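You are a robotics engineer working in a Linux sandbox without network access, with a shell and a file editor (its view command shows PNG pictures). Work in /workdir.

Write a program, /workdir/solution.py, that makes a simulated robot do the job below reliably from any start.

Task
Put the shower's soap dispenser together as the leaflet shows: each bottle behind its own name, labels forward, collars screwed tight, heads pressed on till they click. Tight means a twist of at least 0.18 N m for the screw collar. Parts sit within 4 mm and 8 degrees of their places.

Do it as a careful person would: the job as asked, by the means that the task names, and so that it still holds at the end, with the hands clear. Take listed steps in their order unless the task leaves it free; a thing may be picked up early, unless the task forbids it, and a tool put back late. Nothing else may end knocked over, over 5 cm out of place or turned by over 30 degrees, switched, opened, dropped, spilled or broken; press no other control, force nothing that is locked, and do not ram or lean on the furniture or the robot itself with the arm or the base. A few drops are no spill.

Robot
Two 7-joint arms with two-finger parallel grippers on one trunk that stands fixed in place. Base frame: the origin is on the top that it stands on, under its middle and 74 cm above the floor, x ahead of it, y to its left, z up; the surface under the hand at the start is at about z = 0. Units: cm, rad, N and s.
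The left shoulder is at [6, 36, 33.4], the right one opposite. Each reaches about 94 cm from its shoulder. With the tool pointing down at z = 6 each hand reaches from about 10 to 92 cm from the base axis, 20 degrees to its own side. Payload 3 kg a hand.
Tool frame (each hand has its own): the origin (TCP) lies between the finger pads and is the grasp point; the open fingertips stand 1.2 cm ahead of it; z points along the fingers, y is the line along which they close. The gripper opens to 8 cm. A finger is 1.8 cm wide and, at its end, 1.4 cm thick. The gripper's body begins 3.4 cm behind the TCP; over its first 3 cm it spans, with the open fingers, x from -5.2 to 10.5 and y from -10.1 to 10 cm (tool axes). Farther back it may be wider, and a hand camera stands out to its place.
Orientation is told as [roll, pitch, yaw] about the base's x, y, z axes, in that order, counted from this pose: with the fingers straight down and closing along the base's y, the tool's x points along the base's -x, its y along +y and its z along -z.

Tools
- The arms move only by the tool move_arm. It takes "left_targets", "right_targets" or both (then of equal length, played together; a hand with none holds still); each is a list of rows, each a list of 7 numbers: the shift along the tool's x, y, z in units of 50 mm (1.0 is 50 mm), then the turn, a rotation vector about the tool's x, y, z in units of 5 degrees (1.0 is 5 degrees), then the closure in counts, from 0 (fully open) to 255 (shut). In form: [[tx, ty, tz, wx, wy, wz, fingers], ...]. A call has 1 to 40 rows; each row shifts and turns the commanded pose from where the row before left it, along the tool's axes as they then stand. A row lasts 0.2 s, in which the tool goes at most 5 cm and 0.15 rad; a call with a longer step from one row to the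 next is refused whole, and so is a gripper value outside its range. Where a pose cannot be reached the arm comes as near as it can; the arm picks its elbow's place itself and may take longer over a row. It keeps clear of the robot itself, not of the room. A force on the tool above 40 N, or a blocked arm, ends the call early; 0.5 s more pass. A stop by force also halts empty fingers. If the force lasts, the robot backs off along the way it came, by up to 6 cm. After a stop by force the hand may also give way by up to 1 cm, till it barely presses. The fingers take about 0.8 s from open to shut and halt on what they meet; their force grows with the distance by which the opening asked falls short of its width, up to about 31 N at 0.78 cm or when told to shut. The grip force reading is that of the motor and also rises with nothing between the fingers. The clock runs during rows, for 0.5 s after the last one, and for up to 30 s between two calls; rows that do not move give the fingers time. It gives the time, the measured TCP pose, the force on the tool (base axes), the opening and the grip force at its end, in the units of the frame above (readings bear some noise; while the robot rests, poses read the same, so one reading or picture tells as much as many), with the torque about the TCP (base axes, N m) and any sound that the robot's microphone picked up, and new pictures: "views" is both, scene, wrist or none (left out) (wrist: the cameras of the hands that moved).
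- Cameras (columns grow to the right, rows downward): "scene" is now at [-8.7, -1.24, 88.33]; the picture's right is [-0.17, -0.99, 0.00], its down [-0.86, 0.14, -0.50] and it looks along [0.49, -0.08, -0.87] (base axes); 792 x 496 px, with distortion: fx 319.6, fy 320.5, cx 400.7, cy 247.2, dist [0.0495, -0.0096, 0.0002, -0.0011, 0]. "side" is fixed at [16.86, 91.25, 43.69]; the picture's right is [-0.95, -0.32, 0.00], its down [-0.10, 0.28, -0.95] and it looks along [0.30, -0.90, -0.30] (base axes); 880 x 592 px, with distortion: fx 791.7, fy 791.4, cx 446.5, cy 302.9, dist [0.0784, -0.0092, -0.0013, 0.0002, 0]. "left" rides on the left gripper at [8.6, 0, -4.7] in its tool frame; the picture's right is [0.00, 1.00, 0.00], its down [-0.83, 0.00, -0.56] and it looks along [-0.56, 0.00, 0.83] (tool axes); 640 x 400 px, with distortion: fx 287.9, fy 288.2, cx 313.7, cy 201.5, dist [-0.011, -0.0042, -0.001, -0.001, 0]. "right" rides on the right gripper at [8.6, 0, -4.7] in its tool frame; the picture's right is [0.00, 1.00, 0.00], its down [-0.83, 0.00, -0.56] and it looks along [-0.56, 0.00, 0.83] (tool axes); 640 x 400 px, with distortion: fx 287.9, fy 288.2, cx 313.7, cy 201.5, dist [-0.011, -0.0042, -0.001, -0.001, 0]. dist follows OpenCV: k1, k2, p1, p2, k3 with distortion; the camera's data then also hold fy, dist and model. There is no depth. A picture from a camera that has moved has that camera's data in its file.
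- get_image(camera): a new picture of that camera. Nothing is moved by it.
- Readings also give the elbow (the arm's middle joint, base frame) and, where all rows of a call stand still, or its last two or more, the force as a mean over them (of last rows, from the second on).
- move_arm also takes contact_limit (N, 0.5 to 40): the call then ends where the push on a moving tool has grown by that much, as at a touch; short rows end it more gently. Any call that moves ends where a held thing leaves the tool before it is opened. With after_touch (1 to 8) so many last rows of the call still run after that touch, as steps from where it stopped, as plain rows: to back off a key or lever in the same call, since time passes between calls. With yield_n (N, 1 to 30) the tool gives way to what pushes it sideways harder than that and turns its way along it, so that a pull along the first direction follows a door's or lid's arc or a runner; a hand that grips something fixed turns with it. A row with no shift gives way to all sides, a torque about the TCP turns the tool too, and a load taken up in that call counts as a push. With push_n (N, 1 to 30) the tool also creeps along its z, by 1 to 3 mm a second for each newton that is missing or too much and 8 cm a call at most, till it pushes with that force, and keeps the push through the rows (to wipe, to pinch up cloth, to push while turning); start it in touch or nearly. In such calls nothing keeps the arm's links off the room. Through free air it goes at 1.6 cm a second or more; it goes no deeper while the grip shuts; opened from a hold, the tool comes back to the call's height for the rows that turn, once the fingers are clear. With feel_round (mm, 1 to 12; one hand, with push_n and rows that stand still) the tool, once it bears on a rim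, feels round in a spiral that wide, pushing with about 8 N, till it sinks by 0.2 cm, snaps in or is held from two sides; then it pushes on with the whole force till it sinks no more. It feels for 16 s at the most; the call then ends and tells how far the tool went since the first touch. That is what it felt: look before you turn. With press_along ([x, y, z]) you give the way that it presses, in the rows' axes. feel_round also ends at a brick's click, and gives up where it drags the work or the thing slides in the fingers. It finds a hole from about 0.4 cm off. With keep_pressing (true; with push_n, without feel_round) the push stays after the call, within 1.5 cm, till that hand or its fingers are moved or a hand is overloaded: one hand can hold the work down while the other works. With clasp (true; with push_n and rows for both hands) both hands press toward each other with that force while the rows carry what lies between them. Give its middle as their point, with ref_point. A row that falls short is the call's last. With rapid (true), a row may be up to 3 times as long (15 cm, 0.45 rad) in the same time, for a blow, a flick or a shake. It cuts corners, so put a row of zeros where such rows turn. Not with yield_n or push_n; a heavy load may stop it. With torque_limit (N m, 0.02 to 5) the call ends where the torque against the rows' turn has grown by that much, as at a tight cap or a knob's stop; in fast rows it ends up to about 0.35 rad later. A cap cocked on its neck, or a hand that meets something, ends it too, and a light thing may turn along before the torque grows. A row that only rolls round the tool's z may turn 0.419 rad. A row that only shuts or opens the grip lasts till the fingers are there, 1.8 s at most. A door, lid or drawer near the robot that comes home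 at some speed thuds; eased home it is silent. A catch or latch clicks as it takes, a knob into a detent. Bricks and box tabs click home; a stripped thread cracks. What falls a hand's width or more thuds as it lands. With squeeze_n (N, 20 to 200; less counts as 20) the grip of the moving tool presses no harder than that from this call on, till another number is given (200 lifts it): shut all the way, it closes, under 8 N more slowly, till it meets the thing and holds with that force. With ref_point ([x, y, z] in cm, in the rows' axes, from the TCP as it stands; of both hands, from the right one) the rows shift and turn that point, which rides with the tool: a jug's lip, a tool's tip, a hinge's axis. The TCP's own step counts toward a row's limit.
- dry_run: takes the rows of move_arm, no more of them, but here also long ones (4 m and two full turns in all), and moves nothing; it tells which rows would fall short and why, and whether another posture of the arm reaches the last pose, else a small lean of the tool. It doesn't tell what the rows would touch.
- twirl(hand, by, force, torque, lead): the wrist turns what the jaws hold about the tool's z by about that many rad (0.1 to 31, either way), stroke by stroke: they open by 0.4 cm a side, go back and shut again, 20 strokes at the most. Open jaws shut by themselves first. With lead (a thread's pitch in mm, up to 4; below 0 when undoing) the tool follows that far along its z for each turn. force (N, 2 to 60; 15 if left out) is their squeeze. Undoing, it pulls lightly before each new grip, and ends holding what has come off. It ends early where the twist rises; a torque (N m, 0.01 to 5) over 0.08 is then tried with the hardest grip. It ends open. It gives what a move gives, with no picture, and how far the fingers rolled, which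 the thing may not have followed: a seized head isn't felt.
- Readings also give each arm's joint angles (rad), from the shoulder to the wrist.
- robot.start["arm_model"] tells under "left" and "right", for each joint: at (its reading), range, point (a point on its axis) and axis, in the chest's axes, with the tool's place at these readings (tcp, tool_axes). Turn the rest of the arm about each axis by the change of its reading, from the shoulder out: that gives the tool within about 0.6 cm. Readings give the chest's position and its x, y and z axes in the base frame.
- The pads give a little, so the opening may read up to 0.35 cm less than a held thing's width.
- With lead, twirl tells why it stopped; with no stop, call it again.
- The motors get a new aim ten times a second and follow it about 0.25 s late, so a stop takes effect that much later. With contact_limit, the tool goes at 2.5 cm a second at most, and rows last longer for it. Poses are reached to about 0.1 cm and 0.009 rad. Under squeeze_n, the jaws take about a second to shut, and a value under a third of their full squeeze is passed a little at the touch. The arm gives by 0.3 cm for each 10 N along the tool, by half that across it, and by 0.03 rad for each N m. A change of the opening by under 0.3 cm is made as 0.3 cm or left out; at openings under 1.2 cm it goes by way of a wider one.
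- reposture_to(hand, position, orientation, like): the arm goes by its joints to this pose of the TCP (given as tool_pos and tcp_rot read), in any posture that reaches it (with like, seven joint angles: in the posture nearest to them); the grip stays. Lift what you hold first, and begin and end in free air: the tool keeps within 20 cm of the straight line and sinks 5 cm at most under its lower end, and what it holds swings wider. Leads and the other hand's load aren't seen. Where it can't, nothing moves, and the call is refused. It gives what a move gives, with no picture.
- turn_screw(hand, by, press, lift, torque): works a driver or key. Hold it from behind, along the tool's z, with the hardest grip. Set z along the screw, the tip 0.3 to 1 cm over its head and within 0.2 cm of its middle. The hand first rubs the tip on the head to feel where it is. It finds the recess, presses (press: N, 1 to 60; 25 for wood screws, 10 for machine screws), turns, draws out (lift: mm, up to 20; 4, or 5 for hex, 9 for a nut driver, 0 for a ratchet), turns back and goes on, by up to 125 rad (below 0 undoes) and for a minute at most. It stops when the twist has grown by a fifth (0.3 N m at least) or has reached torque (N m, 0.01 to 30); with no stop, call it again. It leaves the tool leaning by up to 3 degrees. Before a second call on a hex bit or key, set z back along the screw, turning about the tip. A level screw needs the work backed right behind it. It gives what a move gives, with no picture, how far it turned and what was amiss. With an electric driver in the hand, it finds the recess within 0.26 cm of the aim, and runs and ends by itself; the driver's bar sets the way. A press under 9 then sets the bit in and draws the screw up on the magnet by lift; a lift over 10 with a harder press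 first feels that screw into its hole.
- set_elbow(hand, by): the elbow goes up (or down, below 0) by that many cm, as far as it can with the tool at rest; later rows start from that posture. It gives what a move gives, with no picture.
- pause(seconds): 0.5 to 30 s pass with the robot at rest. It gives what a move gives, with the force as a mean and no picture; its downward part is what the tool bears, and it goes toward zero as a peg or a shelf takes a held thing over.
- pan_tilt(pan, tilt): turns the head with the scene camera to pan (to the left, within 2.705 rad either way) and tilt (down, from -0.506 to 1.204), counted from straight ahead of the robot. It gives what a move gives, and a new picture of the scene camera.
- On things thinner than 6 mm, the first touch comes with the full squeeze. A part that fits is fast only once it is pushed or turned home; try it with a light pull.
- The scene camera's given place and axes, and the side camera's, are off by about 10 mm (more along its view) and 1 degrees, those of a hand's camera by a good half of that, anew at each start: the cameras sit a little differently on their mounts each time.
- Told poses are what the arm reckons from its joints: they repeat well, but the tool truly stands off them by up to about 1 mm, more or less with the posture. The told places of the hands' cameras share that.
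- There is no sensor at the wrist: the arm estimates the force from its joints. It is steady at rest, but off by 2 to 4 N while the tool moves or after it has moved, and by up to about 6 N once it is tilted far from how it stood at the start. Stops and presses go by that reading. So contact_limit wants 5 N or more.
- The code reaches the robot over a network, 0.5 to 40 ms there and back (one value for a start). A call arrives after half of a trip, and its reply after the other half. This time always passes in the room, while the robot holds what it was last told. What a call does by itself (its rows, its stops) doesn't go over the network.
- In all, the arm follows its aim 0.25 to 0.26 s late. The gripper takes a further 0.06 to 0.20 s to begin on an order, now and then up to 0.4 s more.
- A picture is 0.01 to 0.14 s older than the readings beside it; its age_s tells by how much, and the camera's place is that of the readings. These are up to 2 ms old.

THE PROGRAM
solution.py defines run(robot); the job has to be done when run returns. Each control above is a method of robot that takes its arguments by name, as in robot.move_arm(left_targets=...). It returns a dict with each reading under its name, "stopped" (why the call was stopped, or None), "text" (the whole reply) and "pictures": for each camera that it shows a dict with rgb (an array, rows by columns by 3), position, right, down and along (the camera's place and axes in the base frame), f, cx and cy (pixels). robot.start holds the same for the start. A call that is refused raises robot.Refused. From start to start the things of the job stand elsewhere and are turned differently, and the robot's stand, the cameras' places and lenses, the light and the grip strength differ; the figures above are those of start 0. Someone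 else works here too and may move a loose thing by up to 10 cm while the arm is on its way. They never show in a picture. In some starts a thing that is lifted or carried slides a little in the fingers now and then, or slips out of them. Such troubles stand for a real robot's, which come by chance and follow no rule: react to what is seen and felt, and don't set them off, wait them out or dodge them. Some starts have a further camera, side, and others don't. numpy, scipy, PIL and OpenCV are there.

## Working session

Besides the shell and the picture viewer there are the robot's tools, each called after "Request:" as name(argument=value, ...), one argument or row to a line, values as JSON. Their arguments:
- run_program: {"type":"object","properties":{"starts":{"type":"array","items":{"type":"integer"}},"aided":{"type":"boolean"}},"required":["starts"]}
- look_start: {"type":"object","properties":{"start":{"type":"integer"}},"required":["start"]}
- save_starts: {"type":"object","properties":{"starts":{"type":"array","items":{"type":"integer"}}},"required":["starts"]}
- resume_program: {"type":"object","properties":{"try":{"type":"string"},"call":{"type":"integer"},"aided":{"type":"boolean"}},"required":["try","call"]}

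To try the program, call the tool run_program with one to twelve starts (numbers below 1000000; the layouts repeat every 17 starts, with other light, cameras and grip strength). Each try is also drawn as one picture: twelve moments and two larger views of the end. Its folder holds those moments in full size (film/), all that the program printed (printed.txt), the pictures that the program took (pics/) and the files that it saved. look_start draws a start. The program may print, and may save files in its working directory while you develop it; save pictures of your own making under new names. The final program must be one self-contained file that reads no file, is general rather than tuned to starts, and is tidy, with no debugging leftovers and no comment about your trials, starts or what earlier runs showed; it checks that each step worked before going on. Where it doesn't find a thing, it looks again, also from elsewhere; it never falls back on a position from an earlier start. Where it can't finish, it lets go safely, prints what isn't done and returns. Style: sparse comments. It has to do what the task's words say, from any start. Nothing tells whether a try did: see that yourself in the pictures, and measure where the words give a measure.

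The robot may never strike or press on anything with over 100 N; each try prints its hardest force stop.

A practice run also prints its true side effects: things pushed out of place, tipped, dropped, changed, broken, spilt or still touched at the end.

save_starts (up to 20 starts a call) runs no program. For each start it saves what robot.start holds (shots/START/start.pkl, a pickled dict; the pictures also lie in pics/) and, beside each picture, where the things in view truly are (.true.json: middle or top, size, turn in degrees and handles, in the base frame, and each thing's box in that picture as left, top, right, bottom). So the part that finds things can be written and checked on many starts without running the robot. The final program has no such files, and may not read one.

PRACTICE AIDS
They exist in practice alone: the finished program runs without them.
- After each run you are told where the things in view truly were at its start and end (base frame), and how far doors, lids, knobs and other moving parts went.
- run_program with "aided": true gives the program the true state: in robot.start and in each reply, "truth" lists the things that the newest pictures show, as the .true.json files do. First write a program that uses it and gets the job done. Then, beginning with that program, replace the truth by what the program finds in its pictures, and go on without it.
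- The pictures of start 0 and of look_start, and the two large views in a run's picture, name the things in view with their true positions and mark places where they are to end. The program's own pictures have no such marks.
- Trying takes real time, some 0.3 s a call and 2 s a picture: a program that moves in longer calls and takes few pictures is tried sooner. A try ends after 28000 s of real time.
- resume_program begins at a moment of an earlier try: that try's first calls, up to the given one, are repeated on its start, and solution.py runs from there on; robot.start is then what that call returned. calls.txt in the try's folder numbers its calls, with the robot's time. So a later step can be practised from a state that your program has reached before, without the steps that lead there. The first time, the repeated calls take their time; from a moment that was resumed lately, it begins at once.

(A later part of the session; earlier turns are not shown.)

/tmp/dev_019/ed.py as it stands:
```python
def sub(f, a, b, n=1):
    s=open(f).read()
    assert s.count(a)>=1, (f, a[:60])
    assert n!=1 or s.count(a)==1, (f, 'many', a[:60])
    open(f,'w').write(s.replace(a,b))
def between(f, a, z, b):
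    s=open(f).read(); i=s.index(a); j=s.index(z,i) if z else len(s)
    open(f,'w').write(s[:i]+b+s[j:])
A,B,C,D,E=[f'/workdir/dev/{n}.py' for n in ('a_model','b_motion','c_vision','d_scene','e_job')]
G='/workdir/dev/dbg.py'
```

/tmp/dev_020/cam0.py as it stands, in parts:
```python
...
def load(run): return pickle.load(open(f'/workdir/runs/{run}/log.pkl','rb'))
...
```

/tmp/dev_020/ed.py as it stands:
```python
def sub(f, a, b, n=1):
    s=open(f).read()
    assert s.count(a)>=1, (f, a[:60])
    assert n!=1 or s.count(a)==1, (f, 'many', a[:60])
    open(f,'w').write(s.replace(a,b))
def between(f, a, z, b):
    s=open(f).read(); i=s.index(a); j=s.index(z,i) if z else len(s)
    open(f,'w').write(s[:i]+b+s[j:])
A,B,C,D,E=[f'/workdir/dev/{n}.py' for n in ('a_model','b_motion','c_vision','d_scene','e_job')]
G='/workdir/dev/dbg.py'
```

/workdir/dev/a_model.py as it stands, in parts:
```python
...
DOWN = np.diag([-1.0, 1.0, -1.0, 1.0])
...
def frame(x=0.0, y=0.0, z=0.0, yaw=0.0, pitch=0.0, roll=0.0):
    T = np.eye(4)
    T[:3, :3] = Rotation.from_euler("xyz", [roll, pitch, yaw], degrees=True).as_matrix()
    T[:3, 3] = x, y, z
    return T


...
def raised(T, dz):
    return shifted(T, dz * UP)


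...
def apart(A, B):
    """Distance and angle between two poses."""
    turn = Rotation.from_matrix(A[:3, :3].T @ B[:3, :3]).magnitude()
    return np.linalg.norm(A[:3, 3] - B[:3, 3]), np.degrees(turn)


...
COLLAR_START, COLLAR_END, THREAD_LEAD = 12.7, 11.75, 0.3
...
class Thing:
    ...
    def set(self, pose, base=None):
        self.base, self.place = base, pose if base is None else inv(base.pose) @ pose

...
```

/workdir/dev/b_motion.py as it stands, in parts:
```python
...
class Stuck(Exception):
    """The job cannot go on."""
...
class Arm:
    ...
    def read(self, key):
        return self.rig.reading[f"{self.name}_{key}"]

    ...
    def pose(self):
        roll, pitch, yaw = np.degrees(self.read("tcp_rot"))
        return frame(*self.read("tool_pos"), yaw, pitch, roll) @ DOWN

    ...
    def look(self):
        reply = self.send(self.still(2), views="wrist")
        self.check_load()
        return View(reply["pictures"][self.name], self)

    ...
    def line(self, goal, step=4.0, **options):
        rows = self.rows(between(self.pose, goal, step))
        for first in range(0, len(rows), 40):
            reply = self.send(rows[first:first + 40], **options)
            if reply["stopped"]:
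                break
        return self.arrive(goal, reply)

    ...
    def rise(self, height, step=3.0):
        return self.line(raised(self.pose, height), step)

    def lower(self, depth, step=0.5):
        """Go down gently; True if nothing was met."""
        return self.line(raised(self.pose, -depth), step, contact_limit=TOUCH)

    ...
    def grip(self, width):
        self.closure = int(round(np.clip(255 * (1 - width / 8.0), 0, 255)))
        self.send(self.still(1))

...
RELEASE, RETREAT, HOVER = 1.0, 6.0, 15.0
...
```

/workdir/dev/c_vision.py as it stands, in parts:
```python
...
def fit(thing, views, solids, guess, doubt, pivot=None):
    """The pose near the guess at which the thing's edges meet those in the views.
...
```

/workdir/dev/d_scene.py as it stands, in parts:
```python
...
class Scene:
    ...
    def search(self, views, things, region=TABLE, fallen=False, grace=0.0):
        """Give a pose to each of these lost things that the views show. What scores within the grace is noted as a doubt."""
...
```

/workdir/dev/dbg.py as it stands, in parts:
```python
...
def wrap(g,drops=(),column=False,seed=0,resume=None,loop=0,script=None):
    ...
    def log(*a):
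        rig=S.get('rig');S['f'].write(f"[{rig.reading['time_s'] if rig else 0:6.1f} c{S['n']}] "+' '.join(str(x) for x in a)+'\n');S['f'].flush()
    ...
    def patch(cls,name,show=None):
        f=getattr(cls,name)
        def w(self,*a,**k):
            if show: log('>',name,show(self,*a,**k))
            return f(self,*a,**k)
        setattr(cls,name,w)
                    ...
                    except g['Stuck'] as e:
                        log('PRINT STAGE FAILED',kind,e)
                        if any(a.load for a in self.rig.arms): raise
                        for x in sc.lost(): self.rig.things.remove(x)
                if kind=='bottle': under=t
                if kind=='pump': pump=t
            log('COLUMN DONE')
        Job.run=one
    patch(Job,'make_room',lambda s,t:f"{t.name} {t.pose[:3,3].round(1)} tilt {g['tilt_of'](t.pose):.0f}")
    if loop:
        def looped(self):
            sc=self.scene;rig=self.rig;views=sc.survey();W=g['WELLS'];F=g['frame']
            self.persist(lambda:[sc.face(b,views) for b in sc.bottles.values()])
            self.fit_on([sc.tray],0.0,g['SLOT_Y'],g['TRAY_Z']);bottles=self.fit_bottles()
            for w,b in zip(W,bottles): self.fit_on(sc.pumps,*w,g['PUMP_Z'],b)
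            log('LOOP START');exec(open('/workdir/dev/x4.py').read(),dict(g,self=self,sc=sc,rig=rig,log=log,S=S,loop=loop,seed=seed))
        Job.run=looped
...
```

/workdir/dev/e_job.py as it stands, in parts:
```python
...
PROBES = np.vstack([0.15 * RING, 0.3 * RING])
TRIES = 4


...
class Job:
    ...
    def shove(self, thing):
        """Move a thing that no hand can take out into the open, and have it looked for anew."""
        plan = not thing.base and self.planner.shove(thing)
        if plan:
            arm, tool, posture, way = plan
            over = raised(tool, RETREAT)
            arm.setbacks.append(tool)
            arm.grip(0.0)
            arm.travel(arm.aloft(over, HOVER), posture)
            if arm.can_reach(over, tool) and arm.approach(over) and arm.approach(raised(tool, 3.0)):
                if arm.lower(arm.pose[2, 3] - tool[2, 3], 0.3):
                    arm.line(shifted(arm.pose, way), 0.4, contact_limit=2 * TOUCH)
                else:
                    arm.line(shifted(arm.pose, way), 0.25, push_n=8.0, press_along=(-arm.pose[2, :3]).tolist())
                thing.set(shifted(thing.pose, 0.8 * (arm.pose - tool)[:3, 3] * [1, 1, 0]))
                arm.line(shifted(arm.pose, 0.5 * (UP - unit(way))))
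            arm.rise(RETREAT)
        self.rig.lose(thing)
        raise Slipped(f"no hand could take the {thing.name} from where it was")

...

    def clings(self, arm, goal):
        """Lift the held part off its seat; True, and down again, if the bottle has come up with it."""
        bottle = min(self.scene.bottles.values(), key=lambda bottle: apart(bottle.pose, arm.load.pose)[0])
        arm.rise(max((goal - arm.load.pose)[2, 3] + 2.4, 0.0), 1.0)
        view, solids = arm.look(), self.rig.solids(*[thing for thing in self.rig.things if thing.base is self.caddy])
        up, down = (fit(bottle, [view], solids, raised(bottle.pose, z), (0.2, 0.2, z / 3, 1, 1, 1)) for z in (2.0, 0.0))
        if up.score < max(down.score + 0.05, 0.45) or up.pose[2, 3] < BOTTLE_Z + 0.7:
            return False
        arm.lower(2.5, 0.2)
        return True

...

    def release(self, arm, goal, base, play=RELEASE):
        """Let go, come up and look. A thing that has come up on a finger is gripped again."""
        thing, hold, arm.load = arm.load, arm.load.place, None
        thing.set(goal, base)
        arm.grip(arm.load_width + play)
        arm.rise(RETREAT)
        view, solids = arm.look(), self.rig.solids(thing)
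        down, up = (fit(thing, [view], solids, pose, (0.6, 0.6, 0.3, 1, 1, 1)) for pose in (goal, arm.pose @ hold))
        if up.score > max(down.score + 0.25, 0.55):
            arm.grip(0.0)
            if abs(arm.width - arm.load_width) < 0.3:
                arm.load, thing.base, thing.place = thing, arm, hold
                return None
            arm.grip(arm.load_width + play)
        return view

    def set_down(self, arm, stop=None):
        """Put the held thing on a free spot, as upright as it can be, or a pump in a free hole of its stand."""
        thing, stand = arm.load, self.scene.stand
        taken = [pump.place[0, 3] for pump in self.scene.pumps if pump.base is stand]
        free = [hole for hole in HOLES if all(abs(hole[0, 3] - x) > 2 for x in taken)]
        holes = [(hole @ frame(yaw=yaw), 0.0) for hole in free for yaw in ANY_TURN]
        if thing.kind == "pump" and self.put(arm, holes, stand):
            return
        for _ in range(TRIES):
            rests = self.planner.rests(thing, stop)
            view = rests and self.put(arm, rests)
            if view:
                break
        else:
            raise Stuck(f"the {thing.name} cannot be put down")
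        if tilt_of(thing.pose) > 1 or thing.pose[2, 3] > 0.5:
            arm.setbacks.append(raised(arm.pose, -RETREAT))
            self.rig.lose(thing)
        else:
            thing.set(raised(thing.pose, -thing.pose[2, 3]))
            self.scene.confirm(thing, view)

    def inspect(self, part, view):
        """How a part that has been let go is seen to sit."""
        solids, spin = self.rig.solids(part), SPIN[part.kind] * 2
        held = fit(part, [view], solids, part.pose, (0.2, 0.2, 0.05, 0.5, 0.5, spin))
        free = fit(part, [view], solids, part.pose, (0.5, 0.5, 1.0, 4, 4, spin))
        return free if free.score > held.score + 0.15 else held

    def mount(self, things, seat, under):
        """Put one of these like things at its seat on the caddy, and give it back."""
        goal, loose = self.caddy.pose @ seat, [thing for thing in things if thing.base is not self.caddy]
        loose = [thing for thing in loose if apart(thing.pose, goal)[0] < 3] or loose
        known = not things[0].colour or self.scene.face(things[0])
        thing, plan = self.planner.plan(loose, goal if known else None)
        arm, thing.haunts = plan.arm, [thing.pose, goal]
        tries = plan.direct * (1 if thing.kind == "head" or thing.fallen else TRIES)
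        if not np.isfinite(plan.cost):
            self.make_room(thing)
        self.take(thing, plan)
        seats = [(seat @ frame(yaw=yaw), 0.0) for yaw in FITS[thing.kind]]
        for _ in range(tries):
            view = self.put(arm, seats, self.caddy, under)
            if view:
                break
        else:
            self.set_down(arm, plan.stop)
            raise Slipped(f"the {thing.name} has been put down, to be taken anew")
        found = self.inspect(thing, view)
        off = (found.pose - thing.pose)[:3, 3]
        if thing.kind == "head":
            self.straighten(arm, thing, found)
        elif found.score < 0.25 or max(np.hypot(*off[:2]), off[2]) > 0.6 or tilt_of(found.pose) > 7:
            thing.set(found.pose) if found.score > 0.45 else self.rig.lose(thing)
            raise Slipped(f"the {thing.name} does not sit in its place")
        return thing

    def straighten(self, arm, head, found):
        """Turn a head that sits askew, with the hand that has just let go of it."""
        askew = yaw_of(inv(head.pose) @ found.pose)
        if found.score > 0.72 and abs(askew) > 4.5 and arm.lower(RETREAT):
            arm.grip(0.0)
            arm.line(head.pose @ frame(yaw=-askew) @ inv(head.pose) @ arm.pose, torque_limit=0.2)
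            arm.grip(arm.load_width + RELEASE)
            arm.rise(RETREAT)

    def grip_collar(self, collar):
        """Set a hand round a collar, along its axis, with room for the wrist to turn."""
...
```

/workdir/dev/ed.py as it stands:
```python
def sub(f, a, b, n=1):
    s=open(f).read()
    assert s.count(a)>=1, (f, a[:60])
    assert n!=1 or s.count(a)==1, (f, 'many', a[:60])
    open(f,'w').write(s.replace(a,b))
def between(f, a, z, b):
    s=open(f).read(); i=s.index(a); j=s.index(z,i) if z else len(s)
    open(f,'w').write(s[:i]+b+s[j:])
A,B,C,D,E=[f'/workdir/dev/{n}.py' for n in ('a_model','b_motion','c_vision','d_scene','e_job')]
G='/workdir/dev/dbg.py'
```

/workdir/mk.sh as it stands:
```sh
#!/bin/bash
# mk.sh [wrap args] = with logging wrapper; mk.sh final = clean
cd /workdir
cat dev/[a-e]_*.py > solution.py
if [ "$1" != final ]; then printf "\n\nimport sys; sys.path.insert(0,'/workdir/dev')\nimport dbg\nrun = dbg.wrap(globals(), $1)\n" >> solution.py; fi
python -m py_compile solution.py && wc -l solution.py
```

View /workdir/v/a.png

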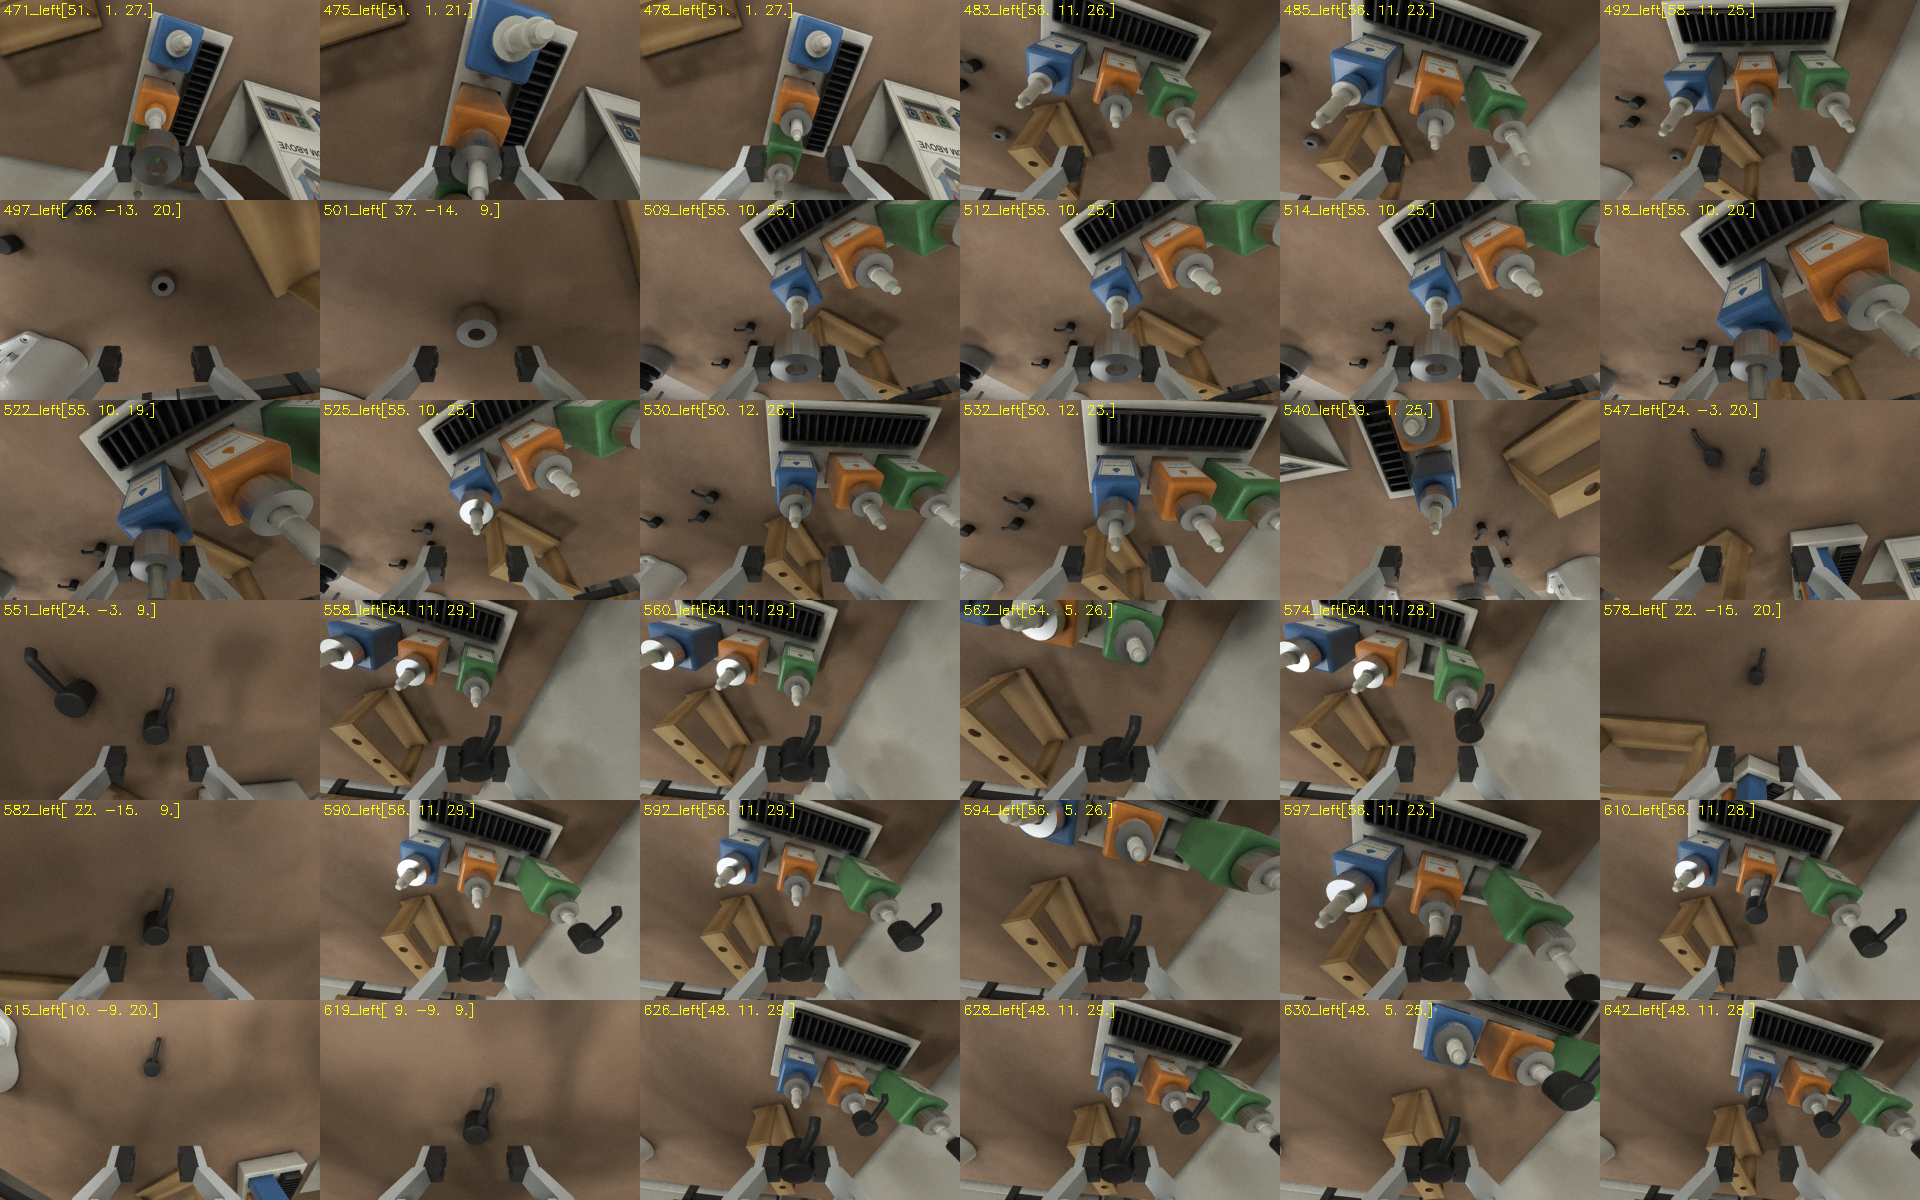

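```bash
cd /workdir && sed -n 508,522p runs/059_start120/calls.txt | tr '\n' ';'; cat dev/a_model.py > solution.py && cat >> solution.py <<'E'
def run(robot):
    def show(tag,r):
        r=robot.move_arm(left_targets=[[0]*6+[cl]],views='wrist')
        print(tag,r['time_s'],r['left_tool_pos'],r['left_tcp_rot'],r['left_width'],r['left_contact_force'],r.get('heard'),[(t['centre'],t['tilt']) for t in r['truth'] if 'green' in t['name'] or 'head' in t['name'] and t['centre'][2]>9]);return r
    r=robot.start;print(r['left_tool_pos'],r['left_width'],r['left_contact_force'],r['left_grip_force'],r.get('heard'));cl=255 if r['left_grip_force']>15 else int(round(255*(1-r['left_width']/8)))
    r=show('now',r)
    if cl==255: cl=int(round(255*(1-(r['left_width']+1)/8)));r=show('open',r)
    roll,pitch,yaw=np.degrees(r['left_tcp_rot']);T=frame(0,0,0,yaw,pitch,roll)@DOWN;up=T[2,:3]/5
    for k in range(6): r=robot.move_arm(left_targets=[[*up,0,0,0,cl]]);show('up',r)
E
```

```text
508 1112.2 s move_arm;509 1113.1 s move_arm;510 1114.6 s move_arm;511 1116.6 s move_arm;512 1117.5 s move_arm;513 1118.4 s move_arm;514 1119.4 s move_arm;515 1120.3 s move_arm;516 1121.2 s move_arm;517 1122.1 s move_arm;518 1123.1 s move_arm;519 1124.4 s move_arm;520 1125.5 s move_arm;521 1126.4 s move_arm;522 1132.8 s reposture_to;
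```

Request:
resume_program(
  try="059_start120",
  call=519,
  aided=true,
)

```text
start 120: the program ran to its end; ended at 1134 s after 13 calls; force stops 0; side effects: none; picture: runs/060_start120/film.png
truly, at the start (base frame, cm): dispenser caddy middle [58.0, 5.6, 1.8], turned 179.0 degrees; drip tray middle [15.8, 4.4, 1.1], turned 80.0 degrees; green dispenser bottle middle [26.1, 30.4, 6.1], turned -93.0 degrees; dip pump middle [48.1, -14.0, 8.8], turned -62.0 degrees; orange dispenser bottle middle [37.2, 37.5, 6.1], turned -14.0 degrees; dip pump middle [50.9, -19.3, 8.8], turned -62.0 degrees; blue dispenser bottle middle [36.8, 22.7, 6.1], turned 96.0 degrees; dip pump middle [53.7, -24.7, 8.8], turned -62.0 degrees; screw collar middle [26.9, 2.0, 1.0], turned 118.0 degrees; pump head middle [31.4, -4.2, 1.1], turned -114.0 degrees; screw collar middle [37.9, -12.4, 1.0], turned 99.0 degrees; pump head middle [27.6, -10.4, 1.1], turned -71.0 degrees; screw collar middle [34.6, -22.7, 1.0], turned 60.0 degrees; pump head middle [15.5, -11.3, 1.1], turned -123.0 degrees; pump stand middle [50.9, -19.3, 6.1], turned -62.0 degrees; leaflet middle [62.1, 39.5, 13.3], turned -91.0 degrees
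truly, at the end (base frame, cm): dispenser caddy middle [58.0, 5.6, 1.8], turned 179.0 degrees; drip tray middle [58.1, 8.9, 3.9], turned 179.0 degrees; green dispenser bottle middle [65.7, 2.7, 7.1], turned 179.0 degrees; dip pump middle [50.2, 3.0, 9.8], turned -48.0 degrees; orange dispenser bottle middle [58.0, 2.8, 7.1], turned -179.0 degrees; dip pump middle [58.0, 2.7, 9.8], turned -46.0 degrees; blue dispenser bottle middle [50.2, 2.9, 7.1], turned 178.0 degrees; dip pump middle [65.7, 2.7, 9.8], turned -46.0 degrees; screw collar middle [58.0, 2.8, 12.7], turned 173.0 degrees; pump head middle [65.8, 4.2, 17.5], turned 178.0 degrees; screw collar middle [65.7, 2.7, 12.7], turned 68.0 degrees; pump head middle [27.6, -10.4, 1.1], turned -71.0 degrees; screw collar middle [50.2, 2.9, 12.7], turned 35.0 degrees; pump head middle [15.5, -11.3, 1.1], turned -123.0 degrees; pump stand middle [50.9, -19.3, 6.1], turned -62.0 degrees; leaflet middle [62.1, 39.5, 13.3], turned -91.0 degrees
[65.84, 2.48, 17.95] 3.06 [-1.2, 2.7, 1.0] 0.1 None
now 1125.1 [65.84, 2.49, 17.95] [0.002, -0.004, -1.337] 3.06 [-1.2, 2.8, 0.9] None [([66.0, 2.7, 7.2], 2), ([66.3, 4.3, 17.5], 1)]
up 1126.6 [65.77, 2.52, 18.4] [0.0, -0.004, -1.337] 3.06 [0.4, 1.7, -2.6] None [([65.8, 2.7, 7.1], 1), ([65.9, 4.2, 17.5], 0)]
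up 1128.0 [65.74, 2.53, 19.39] [0.0, -0.004, -1.337] 3.06 [-1.6, 2.6, -2.0] None [([65.7, 2.7, 7.1], 0), ([65.8, 4.2, 17.5], 1)]
up 1129.7 [65.73, 2.54, 20.42] [0.0, -0.004, -1.337] 3.06 [-1.7, 0.8, -0.1] None [([65.7, 2.7, 7.1], 0), ([65.8, 4.2, 17.5], 1)]
up 1131.1 [65.74, 2.51, 21.36] [-0.009, -0.004, -1.337] 3.06 [0.5, 2.0, -2.0] None [([65.7, 2.7, 7.1], 0), ([65.8, 4.2, 17.5], 1)]
up 1132.6 [65.81, 2.54, 22.43] [-0.009, -0.004, -1.337] 3.06 [-1.1, 2.3, -3.0] None [([65.7, 2.7, 7.1], 0), ([65.8, 4.2, 17.5], 1)]
up 1134.0 [65.78, 2.57, 23.41] [-0.009, -0.004, -1.337] 3.06 [-1.8, 1.5, -1.5] None [([65.7, 2.7, 7.1], 0), ([65.8, 4.2, 17.5], 1)]
```

```bash
cd /workdir && python - <<'E'
import glob,re
n=0
for f in sorted(glob.glob('runs/*/log.txt')):
    L=open(f).read().split('\n')
    for i,l in enumerate(L):
        if '> release' in l:
            m=[re.search(r'v(\d+) \S+ (.*?) s([\d.]+) n(\d+) moved (\S+)',x) for x in L[i+1:i+6]];m=[x for x in m if x][:2]
            if len(m)==2:
                n+=1
                if float(m[0][3])<.4 or float(m[1][3])>float(m[0][3])+.1 and float(m[1][3])>.5: print(f[5:-8],l[:16],m[0][2],'v',m[0][1],m[0][3],m[0][5],m[1][3],m[1][5],l[-22:])
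print(n)
E
```

```text
019_start13 [ 165.0 c76] > r tray v 23 0.53 0.06/0.0 0.80 0.61/0.6 -0.10 tilt 0 floor 2.8
019_start2 [ 190.1 c85] > r tray v 27 0.79 0.05/0.1 0.93 0.20/0.3  0.15 tilt 0 floor 2.8
019_start5 [ 765.2 c368] >  collar v 95 0.37 0.06/0.0 0.51 0.31/0.7 0.01 tilt 0 floor 12.7
019_start5 [1393.2 c724] >  head v 176 0.79 0.04/0.3 0.92 0.07/1.2  0.05 tilt 0 floor 0.0
019_start8 [ 154.8 c71] > r tray v 21 0.64 0.01/0.0 0.93 0.26/0.5  0.06 tilt 0 floor 2.8
019_start8 [ 720.1 c356] >  collar v 92 0.73 0.26/0.1 0.93 0.28/1.0 0.04 tilt 0 floor 12.7
019_start8 [ 879.2 c402] >  head v 102 0.82 0.12/1.1 0.93 0.17/0.5 0.03 tilt 0 floor 16.4
020_start12 [ 164.2 c75] > r tray v 22 0.73 0.07/0.0 0.92 0.22/0.6  0.05 tilt 0 floor 2.8
020_start14 [ 178.0 c80] > r tray v 26 0.63 0.04/0.1 0.75 0.15/0.3  0.02 tilt 0 floor 2.8
020_start14 [ 310.4 c167] >  green bottle v 48 0.66 0.08/0.0 0.96 0.13/0.1  0.15 tilt 0 floor 0.0
020_start3 [ 143.8 c66] > r tray v 20 0.73 0.02/0.2 0.96 0.19/1.0  0.13 tilt 0 floor 2.8
020_start3 [ 278.1 c146] >  orange bottle v 39 0.65 0.12/0.1 0.97 0.09/0.4  0.07 tilt 0 floor 0.0
020_start4 [ 158.8 c75] > r tray v 22 0.62 0.03/0.0 0.73 0.12/0.3 -0.06 tilt 0 floor 2.8
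020_start4 [ 311.7 c177] >  blue bottle v 44 0.74 0.06/0.1 0.93 0.03/0.3 -0.03 tilt 0 floor 0.0
020_start9 [ 389.4 c226] >  green bottle v 60 0.67 0.04/0.1 0.94 0.04/0.7 -0.14 tilt 0 floor 0.0
024_start11 [ 495.9 c270] >  green bottle v 67 0.71 0.03/0.1 0.83 0.11/0.4 -0.04 tilt 0 floor 0.0
024_start15 [ 428.4 c259] >  orange bottle v 42 0.82 0.03/0.0 0.93 0.23/0.1 -0.02 tilt 0 floor 1.0
024_start16 [ 184.1 c80] > r tray v 27 0.77 0.06/0.0 0.90 0.14/0.3  0.05 tilt 0 floor 2.8
024_start16 [ 439.8 c222] >  green bottle v 57 0.59 0.02/0.4 0.95 0.04/0.1 -0.20 tilt 0 floor 0.0
024_start17 [ 165.1 c70] > r tray v 22 0.68 0.05/0.1 0.87 0.22/0.5 -0.01 tilt 0 floor 2.8
024_start17 [ 359.1 c177] >  blue bottle v 47 0.67 0.02/0.4 0.94 0.11/0.1  0.02 tilt 0 floor 0.0
024_start21 [ 880.3 c538] >  orange bottle v 131 0.75 0.03/0.0 0.89 0.16/0.2  0.04 tilt 0 floor 1.0
024_start24 [ 197.3 c86] > r tray v 27 0.69 0.02/0.0 0.91 0.27/0.6  0.06 tilt 0 floor 2.8
024_start24 [ 288.2 c140] >  green bottle v 40 0.79 0.03/0.2 0.96 0.20/0.2 -0.10 tilt 0 floor 0.0
024_start6 [ 179.4 c81] > r tray v 27 0.76 0.05/0.0 0.87 0.12/0.5 -0.11 tilt 0 floor 2.8
027_start34 [ 795.1 c382] >  collar v 97 0.48 0.12/0.0 0.59 0.22/0.2 0.00 tilt 0 floor 12.7
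027_start35 [ 201.5 c100] >  tray v 27 0.59 0.09/0.0 0.96 0.32/1.0  0.34 tilt 0 floor 2.8
027_start35 [ 241.6 c130] >  green bottle v 34 0.70 0.09/0.1 0.87 0.21/0.2 -0.00 tilt 0 floor 1.0
027_start37 [ 190.3 c86] > r tray v 25 0.69 0.02/0.2 0.92 0.70/1.1  0.22 tilt 0 floor 2.8
027_start38 [ 166.4 c77] > r tray v 22 0.68 0.06/0.1 0.90 0.21/0.7 -0.08 tilt 0 floor 2.8
027_start43 [ 176.9 c79] > r tray v 23 0.61 0.03/0.1 0.94 0.27/0.9  0.03 tilt 0 floor 2.8
027_start43 [ 399.0 c227] >  blue bottle v 60 0.04 0.01/0.0 0.18 0.18/1.5  0.00 tilt 0 floor 1.0
027_start45 [ 985.5 c460] >  head v 114 0.79 0.04/0.0 0.93 0.04/0.2  0.01 tilt 0 floor 0.0
027_start49 [ 223.4 c108] >  tray v 30 0.85 0.04/0.1 0.97 0.14/1.1 -0.05 tilt 0 floor 2.8
027_start49 [ 528.4 c297] >  blue bottle v 72 0.82 0.01/0.0 0.94 0.16/0.3  0.02 tilt 0 floor 1.0
027_start49 [1325.0 c631] >  head v 146 0.81 0.03/0.0 0.99 0.09/0.5 0.00 tilt 0 floor -0.0
030_start41 [1311.0 c58] > r head v 15 0.39 0.44/0.0 0.17 0.44/0.0 0.00 tilt 30 floor 0.0
036_start42 [1569.8 c622] >  head v 203 0.19 0.40/0.0 0.05 0.21/0.0 0.00 tilt 1 floor 15.1
045_start70 [ 996.0 c481] >  collar v 116 0.12 0.24/0.0 0.26 0.54/0.0 00 tilt 110 floor -0.1
045_start70 [1057.9 c517] >  collar v 125 0.00 0.00/0.0 0.03 0.03/0.0 0.00 tilt 30 floor 0.1
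046_start94 [1086.9 c532] >  head v 128 0.38 0.58/0.1 0.30 0.39/0.0 0.00 tilt 0 floor 16.4
046_start94 [1133.3 c561] >  head v 134 0.02 0.01/0.0 0.17 0.72/0.1 0.00 tilt 15 floor 0.7
051_start13 [4469.3 c1685] > head v 394 0.26 0.25/0.0 0.24 0.21/0.0 .00 tilt 83 floor -0.4
051_start13 [4536.7 c1719] > head v 403 0.39 0.50/0.0 0.09 0.34/0.0 .00 tilt 30 floor -0.0
051_start5 [ 627.1 c340] >  head v 83 0.18 0.32/0.0 0.10 0.46/0.1 0.00 tilt 90 floor 0.8
051_start5 [ 984.1 c529] >  head v 121 0.16 0.38/0.0 0.00 0.01/0.0 0.00 tilt 45 floor 0.1
051_start9 [1279.3 c637] >  head v 152 0.35 0.19/0.0 0.12 0.37/0.0 0.00 tilt 90 floor 0.9
051_start9 [1344.1 c673] >  head v 161 0.02 0.06/0.0 0.01 0.02/0.0 0.00 tilt 15 floor 0.7
054_start10 [ 714.4 c379] >  head v 104 0.00 0.00/0.0 0.06 0.38/0.0 .00 tilt 100 floor 0.4
054_start16 [1005.3 c576] >  head v 143 0.00 0.00/0.0 0.00 0.00/0.0 0.00 tilt 15 floor 0.6
685
```

```bash
cd /workdir && grep -A9 "^\[ 399.0 c227\] > release" runs/027_start43/log.txt | cut -c1-140; grep -B12 -A9 "^\[1086.9 c532\] > release" runs/046_start94/log.txt | cut -c1-140; cd dev; python show.py 027_start43:59 027_start43:60 046_start94:127 046_start94:128
```

```text
[ 399.0 c227] > release tcp z 10.63 over seat 0.00 tilt 0 floor 1.0
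[ 402.0 c230]     v60 inspect blue bottle s0.04 n145 moved 0.01/0.0 err 0.25 0.45 -5.90 yaw 0.1 tilt 0/0.0
[ 402.0 c230]     v60 inspect blue bottle s0.18 n145 moved 0.18/1.5 err 0.21 0.30 -5.85 yaw 0.1 tilt 0/1.5
[ 402.0 c230] > lose blue bottle [63.   5.4  1. ]
[ 402.0 c230] PRINT the blue bottle does not sit in its place
[ 402.0 c230] > examine blue bottle [63.   5.4  1. ] tilt 0
[ 417.9 c241] > search 3 views ['blue bottle'][('blue dispenser bottle', [64.6, 15.2, 3.9], -7.0, 111)]
[ 424.6 c243] > search 1 views ['blue bottle'][('blue dispenser bottle', [64.6, 15.2, 3.9], -7.0, 111)]
[ 424.6 c243]   FOUND blue bottle centre [64.6 14.3  4. ] tilt 110
[ 424.6 c243] > examine blue bottle [64.   9.5  5.8] tilt 110
[1077.7 c524]     v127 follow caddy s0.67 n160 moved 0.04/0.1 err -0.07 -0.06 0.00 yaw 0.2 tilt 0/0.0
[1077.7 c524]     v127 see_part collar s0.99 n58 moved 0.02/0.0 err -0.05 -0.02 -0.05 yaw 0.2 tilt 0/0.0
[1077.7 c524]     v127 see_part pump s1.00 n24 moved 0.07/0.0 err -0.01 -0.00 -0.00 yaw 0.2 tilt 0/0.0
[1081.4 c526]    move_arm right stopped:  row 7 (right hand): TOUCH heard: None [55.1, 6.19, 18.87] [0.1, -2.5, 1.4] 2.11
[1081.4 c526]   lowered head z 17.09 short 0.16 F [0.1, -2.5, 1.4]
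[1082.3 c527]   push z 17.05 F [-0.4, -2.7, 4.6]
[1083.2 c528]   push z 16.97 F [0.4, -3.2, 6.9]
[1084.2 c529]   push z 16.88 F [-1.7, -4.5, 9.1]
[1085.1 c530]   push z 16.80 F [-2.0, -4.4, 13.0]
[1086.0 c531]    move_arm right stopped: None heard: snap [55.14, 6.18, 18.23] [0.1, -1.1, 12.5] 2.11
[1086.0 c531]   push z 16.45 F [0.1, -1.1, 12.5]
[1086.9 c532]   push z 16.45 F [1.0, -0.7, 6.0]
[1086.9 c532] > release tcp z 18.23 over seat 0.00 tilt 0 floor 16.4
[1090.0 c535]     v128 <genexpr> head s0.38 n74 moved 0.58/0.1 err -0.44 0.32 -0.07 yaw -0.8 tilt 0/0.0
[1090.0 c535]     v128 <genexpr> head s0.30 n80 moved 0.39/0.0 err -0.37 -0.10 5.70 yaw -0.5 tilt 0/0.3
[1090.0 c535]     v128 inspect head s0.50 n68 moved 0.03/10.8 err -0.06 -0.07 -0.05 yaw -11.6 tilt 0/0.0
[1090.0 c535]     v128 inspect head s0.31 n71 moved 0.36/3.4 err -0.30 0.08 -0.22 yaw -4.2 tilt 0/0.6
[1096.7 c540] > take head right cost 15.6 at [27.4 11.2  1.1] lean 18 tilt 90 rel 72 w 5.2 direct False
[1106.9 c545]     v129 follow head s0.98 n80 moved 0.18/0.6 err 1.58 -0.49 1.88 yaw 10.1 tilt 92/90.0
[1111.0 c549]     v130 follow head s0.90 n117 moved 0.13/1.0 err 1.53 -0.61 1.88 yaw 9.0 tilt 92/90.0
[1117.6 c555]     v131 turned head s0.81 n127 moved 0.11/0.0 err 1.60 -0.62 1.95 yaw 11.0 tilt 92/90.0
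[1117.6 c555]     v131 turned head s0.66 n129 moved 0.31/1.6 err 1.70 -0.59 1.28 yaw 75.5 tilt 92/67.2
```

View /workdir/v/a.png

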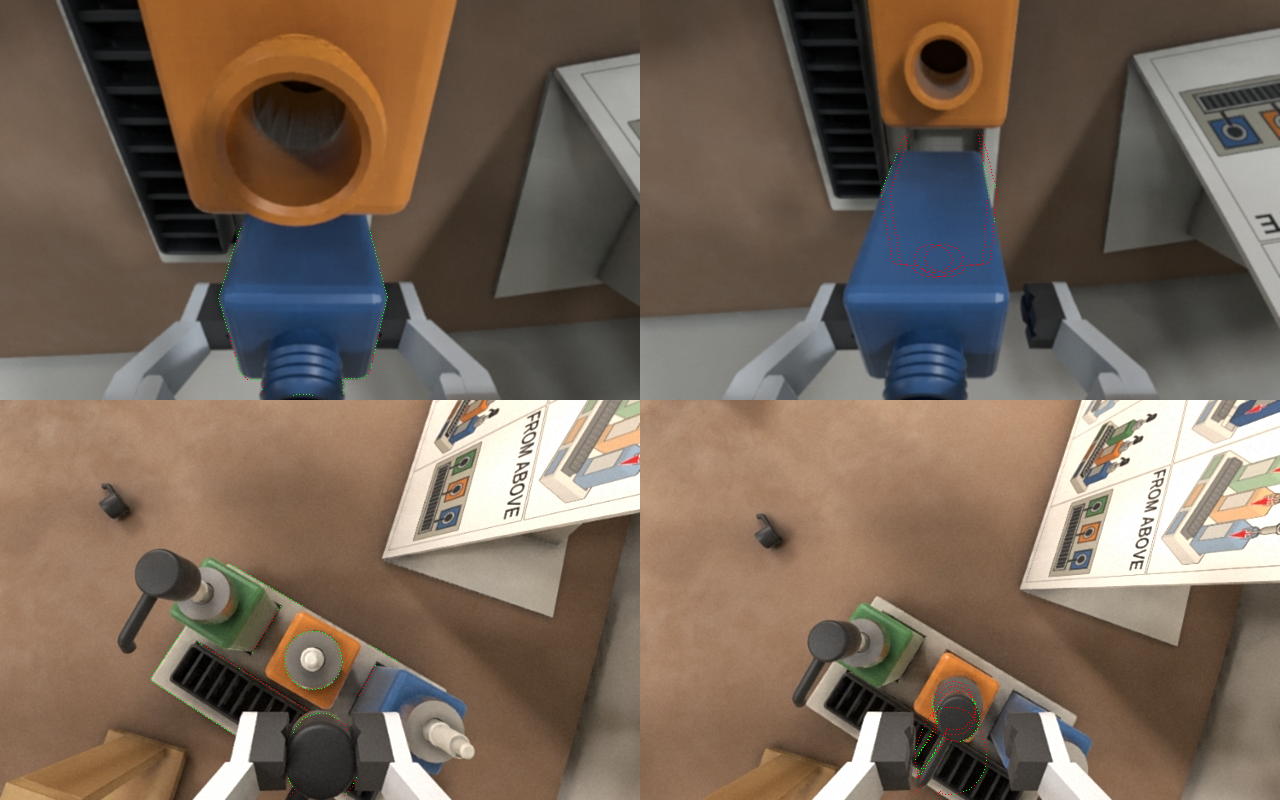

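```bash
cd /workdir && cat runs/0[45]*/log.txt | grep "inspect head" | awk 'NR%2{for(i=1;i<=NF;i++) if($i ~ /^s[01]\./) print substr($i,2)}' | sort -n | head -8 | tr '\n' ' '; cd dev && cat > /tmp/p.py <<'E'
from ed import *
between(E,'    def release(self, arm, goal, base','    def set_down(','''    def release(self, arm, goal, base, play=RELEASE):
        thing, arm.load = arm.load, None
        thing.set(goal, base)
        return self.withdraw(arm, thing, arm.load_width + play)

    def withdraw(self, arm, thing, opening):
        """Open, come up and look. A thing that is seen to come along on a finger is gripped and set down once more."""
        rest, solids = arm.pose, self.rig.solids(thing)
        for again in range(TRIES):
            if again:
                arm.grip(0.0)
                arm.lower(arm.pose[2, 3] - rest[2, 3], 0.25)
            arm.grip(opening)
            arm.line(raised(rest, PEEL), 0.5)
            view = arm.look()
            down, up = (fit(thing, [view], solids, raised(thing.pose, z), (0.5, 0.5, 0.3, 1, 1, 1)) for z in (0.0, PEEL))
            if up.score < max(down.score + 0.2, 0.55):
                break
        arm.line(raised(rest, RETREAT), 2.5)
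        return arm.look()

''')
sub(E,"TRIES = 4\n","TRIES, PEEL = 4, 1.6\n")
sub(E,'''            arm.grip(arm.load_width + RELEASE)
            arm.rise(RETREAT)

    def grip_collar''','''            self.withdraw(arm, head, arm.load_width + RELEASE)

    def grip_collar''')
sub(E,'''        arm.rise(RETREAT)
        down = self.inspect(collar, arm.look()).pose[2, 3] < COLLAR_END + 0.45''','''        down = self.inspect(collar, self.withdraw(arm, collar, 4.6)).pose[2, 3] < COLLAR_END + 0.45''')
sub(E,'''        if thing.kind == "head":
            self.straighten(arm, thing, found)
''','''        if thing.kind == "head":
            if max(found.score, self.inspect(self.bottle_under(thing), view).score) < 0.25:
                raise Stuck("a bottle has come out of its well")
            self.straighten(arm, thing, found)
''')
sub(E,'''    def clings(self, arm, goal):
        """Lift the held part off its seat; True, and down again, if the bottle has come up with it."""
        bottle = min(self.scene.bottles.values(), key=lambda bottle: apart(bottle.pose, arm.load.pose)[0])
''','''    def bottle_under(self, part):
        return min(self.scene.bottles.values(), key=lambda bottle: apart(bottle.pose, part.pose)[0])

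    def clings(self, arm, goal):
        """Lift the held part off its seat; True, and down again, if the bottle has come up with it."""
        bottle = self.bottle_under(arm.load)
''')
sub(G,"    patch(Job,'make_room'","""    wd=Job.withdraw
    def wd2(self,arm,thing,opening):
        log('> withdraw',thing.name)
        if seed==77 and thing.kind not in S.setdefault('stuck',set()) or seed==77 and thing.kind=='collar' and thing.pose[2,3]<12 and 'c2' not in S['stuck']:
            S['stuck'].add('c2' if thing.kind in S['stuck'] else thing.kind);gr=arm.grip;log('PRINT FAKE STICK',thing.name)
            def once(w): arm.grip=gr;gr(0.0)
            arm.grip=once
        return wd(self,arm,thing,opening)
    Job.withdraw=wd2
    patch(Job,'make_room'""")
E
PYTHONPATH=. python /tmp/p.py && cd .. && ./mk.sh "seed=77"
```

```text
0.50 0.72 0.75 0.76 0.77 0.77 0.77 0.78 1943 solution.py
```

Request:
run_program(
  starts=[9,14],
  aided=true,
)

```text
start 9: the program ran to its end; ended at 1328 s after 668 calls; force stops 0; side effects: none; picture: runs/061_start9/film.png
truly, at the start (base frame, cm): dispenser caddy middle [54.9, 3.4, 1.8], turned -6.0 degrees; drip tray middle [29.6, 15.7, 1.1], turned -67.0 degrees; green dispenser bottle middle [44.2, 40.9, 6.1], turned 52.0 degrees; dip pump middle [44.5, -11.7, 8.8], turned -80.0 degrees; orange dispenser bottle middle [25.7, 30.1, 6.1], turned -99.0 degrees; dip pump middle [45.5, -17.6, 8.8], turned -80.0 degrees; blue dispenser bottle middle [47.9, 22.4, 6.1], turned 172.0 degrees; dip pump middle [46.5, -23.5, 8.8], turned -80.0 degrees; screw collar middle [35.3, -2.8, 1.0], turned 98.0 degrees; pump head middle [25.7, -1.4, 1.1], turned -56.0 degrees; screw collar middle [35.1, -13.0, 1.0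], turned 72.0 degrees; pump head middle [20.6, -12.6, 1.1], turned 168.0 degrees; screw collar middle [35.4, -24.9, 1.0], turned 55.0 degrees; pump head middle [16.3, -21.3, 1.1], turned 54.0 degrees; leaflet middle [65.3, 40.7, 13.3], turned -85.0 degrees; pump stand middle [45.5, -17.6, 6.1], turned -80.0 degrees
truly, at the end (base frame, cm): dispenser caddy middle [54.9, 3.4, 1.8], turned -6.0 degrees; drip tray middle [54.5, 0.0, 3.9], turned 174.0 degrees; green dispenser bottle middle [47.4, 6.9, 7.1], turned -6.0 degrees; dip pump middle [55.3, 6.1, 9.8], turned -70.0 degrees; orange dispenser bottle middle [55.3, 6.1, 7.1], turned -6.0 degrees; dip pump middle [47.4, 6.9, 9.8], turned -62.0 degrees; blue dispenser bottle middle [63.1, 5.4, 7.1], turned -6.0 degrees; dip pump middle [63.0, 5.4, 9.8], turned -21.0 degrees; screw collar middle [47.4, 6.9, 12.7], turned 119.0 degrees; pump head middle [47.3, 5.4, 17.5], turned -6.0 degrees; screw collar middle [55.3, 6.1, 12.7], turned 87.0 degrees; pump head middle [55.1, 4.6, 17.6], turned -5.0 degrees; screw collar middle [63.1, 5.4, 12.7], turned 92.0 degrees; pump head middle [62.9, 3.9, 17.4], turned -6.0 degrees

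start 14: the program ran to its end; ended at 752 s after 418 calls; force stops 3, the hardest at 56 N; side effects: pump collar0 is still touched; picture: runs/061_start14/film.png
truly, at the start (base frame, cm): dispenser caddy middle [41.4, 2.1, 1.8], turned -80.0 degrees; drip tray middle [23.5, -3.1, 1.1], turned 87.0 degrees; green dispenser bottle middle [53.2, 29.1, 6.1], turned -2.0 degrees; dip pump middle [46.1, -24.9, 8.8], turned -92.0 degrees; orange dispenser bottle middle [21.2, 15.0, 6.1], turned -134.0 degrees; dip pump middle [45.9, -30.9, 8.8], turned -92.0 degrees; blue dispenser bottle middle [42.9, 26.4, 6.1], turned 78.0 degrees; dip pump middle [45.7, -36.9, 8.8], turned -92.0 degrees; screw collar middle [32.7, -15.0, 1.0], turned 62.0 degrees; pump head middle [14.9, -6.7, 1.1], turned -71.0 degrees; screw collar middle [31.6, -25.5, 1.0], turned 78.0 degrees; pump head middle [12.4, -14.9, 1.1], turned -70.0 degrees; screw collar middle [34.8, -35.2, 1.0], turned 78.0 degrees; pump head middle [14.6, -23.1, 1.1], turned -126.0 degrees; pump stand middle [45.9, -30.9, 6.1], turned -92.0 degrees; leaflet middle [69.6, 26.4, 13.3], turned -88.0 degrees
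truly, at the end (base frame, cm): dispenser caddy middle [41.4, 2.1, 1.8], turned -80.0 degrees; drip tray middle [38.0, 1.5, 3.9], turned 100.0 degrees; green dispenser bottle middle [19.7, 88.0, 38.1], turned 97.0 degrees; dip pump middle [44.0, 2.5, 9.8], turned -65.0 degrees; orange dispenser bottle middle [44.2, 2.5, 7.1], turned -80.0 degrees; dip pump middle [19.9, 88.0, 40.8], turned 125.0 degrees; blue dispenser bottle middle [45.4, -5.0, 7.1], turned -80.0 degrees; dip pump middle [45.4, -5.0, 9.8], turned 73.0 degrees; screw collar middle [20.1, 87.8, 43.8], turned -101.0 degrees; pump head middle [14.9, -6.7, 1.1], turned -71.0 degrees; screw collar middle [31.6, -25.5, 1.0], turned 78.0 degrees; pump head middle [12.4, -14.9, 1.1], turned -70.0 degrees; screw collar middle [34.8, -35.2, 1.0], turned 78.0 degrees; pump head middle [14.6, -23.1, 1.1], turned -126.0 degrees
Not done: putting the collar in its place, and what comes after it; the arm keeps meeting something that has not been seen
```

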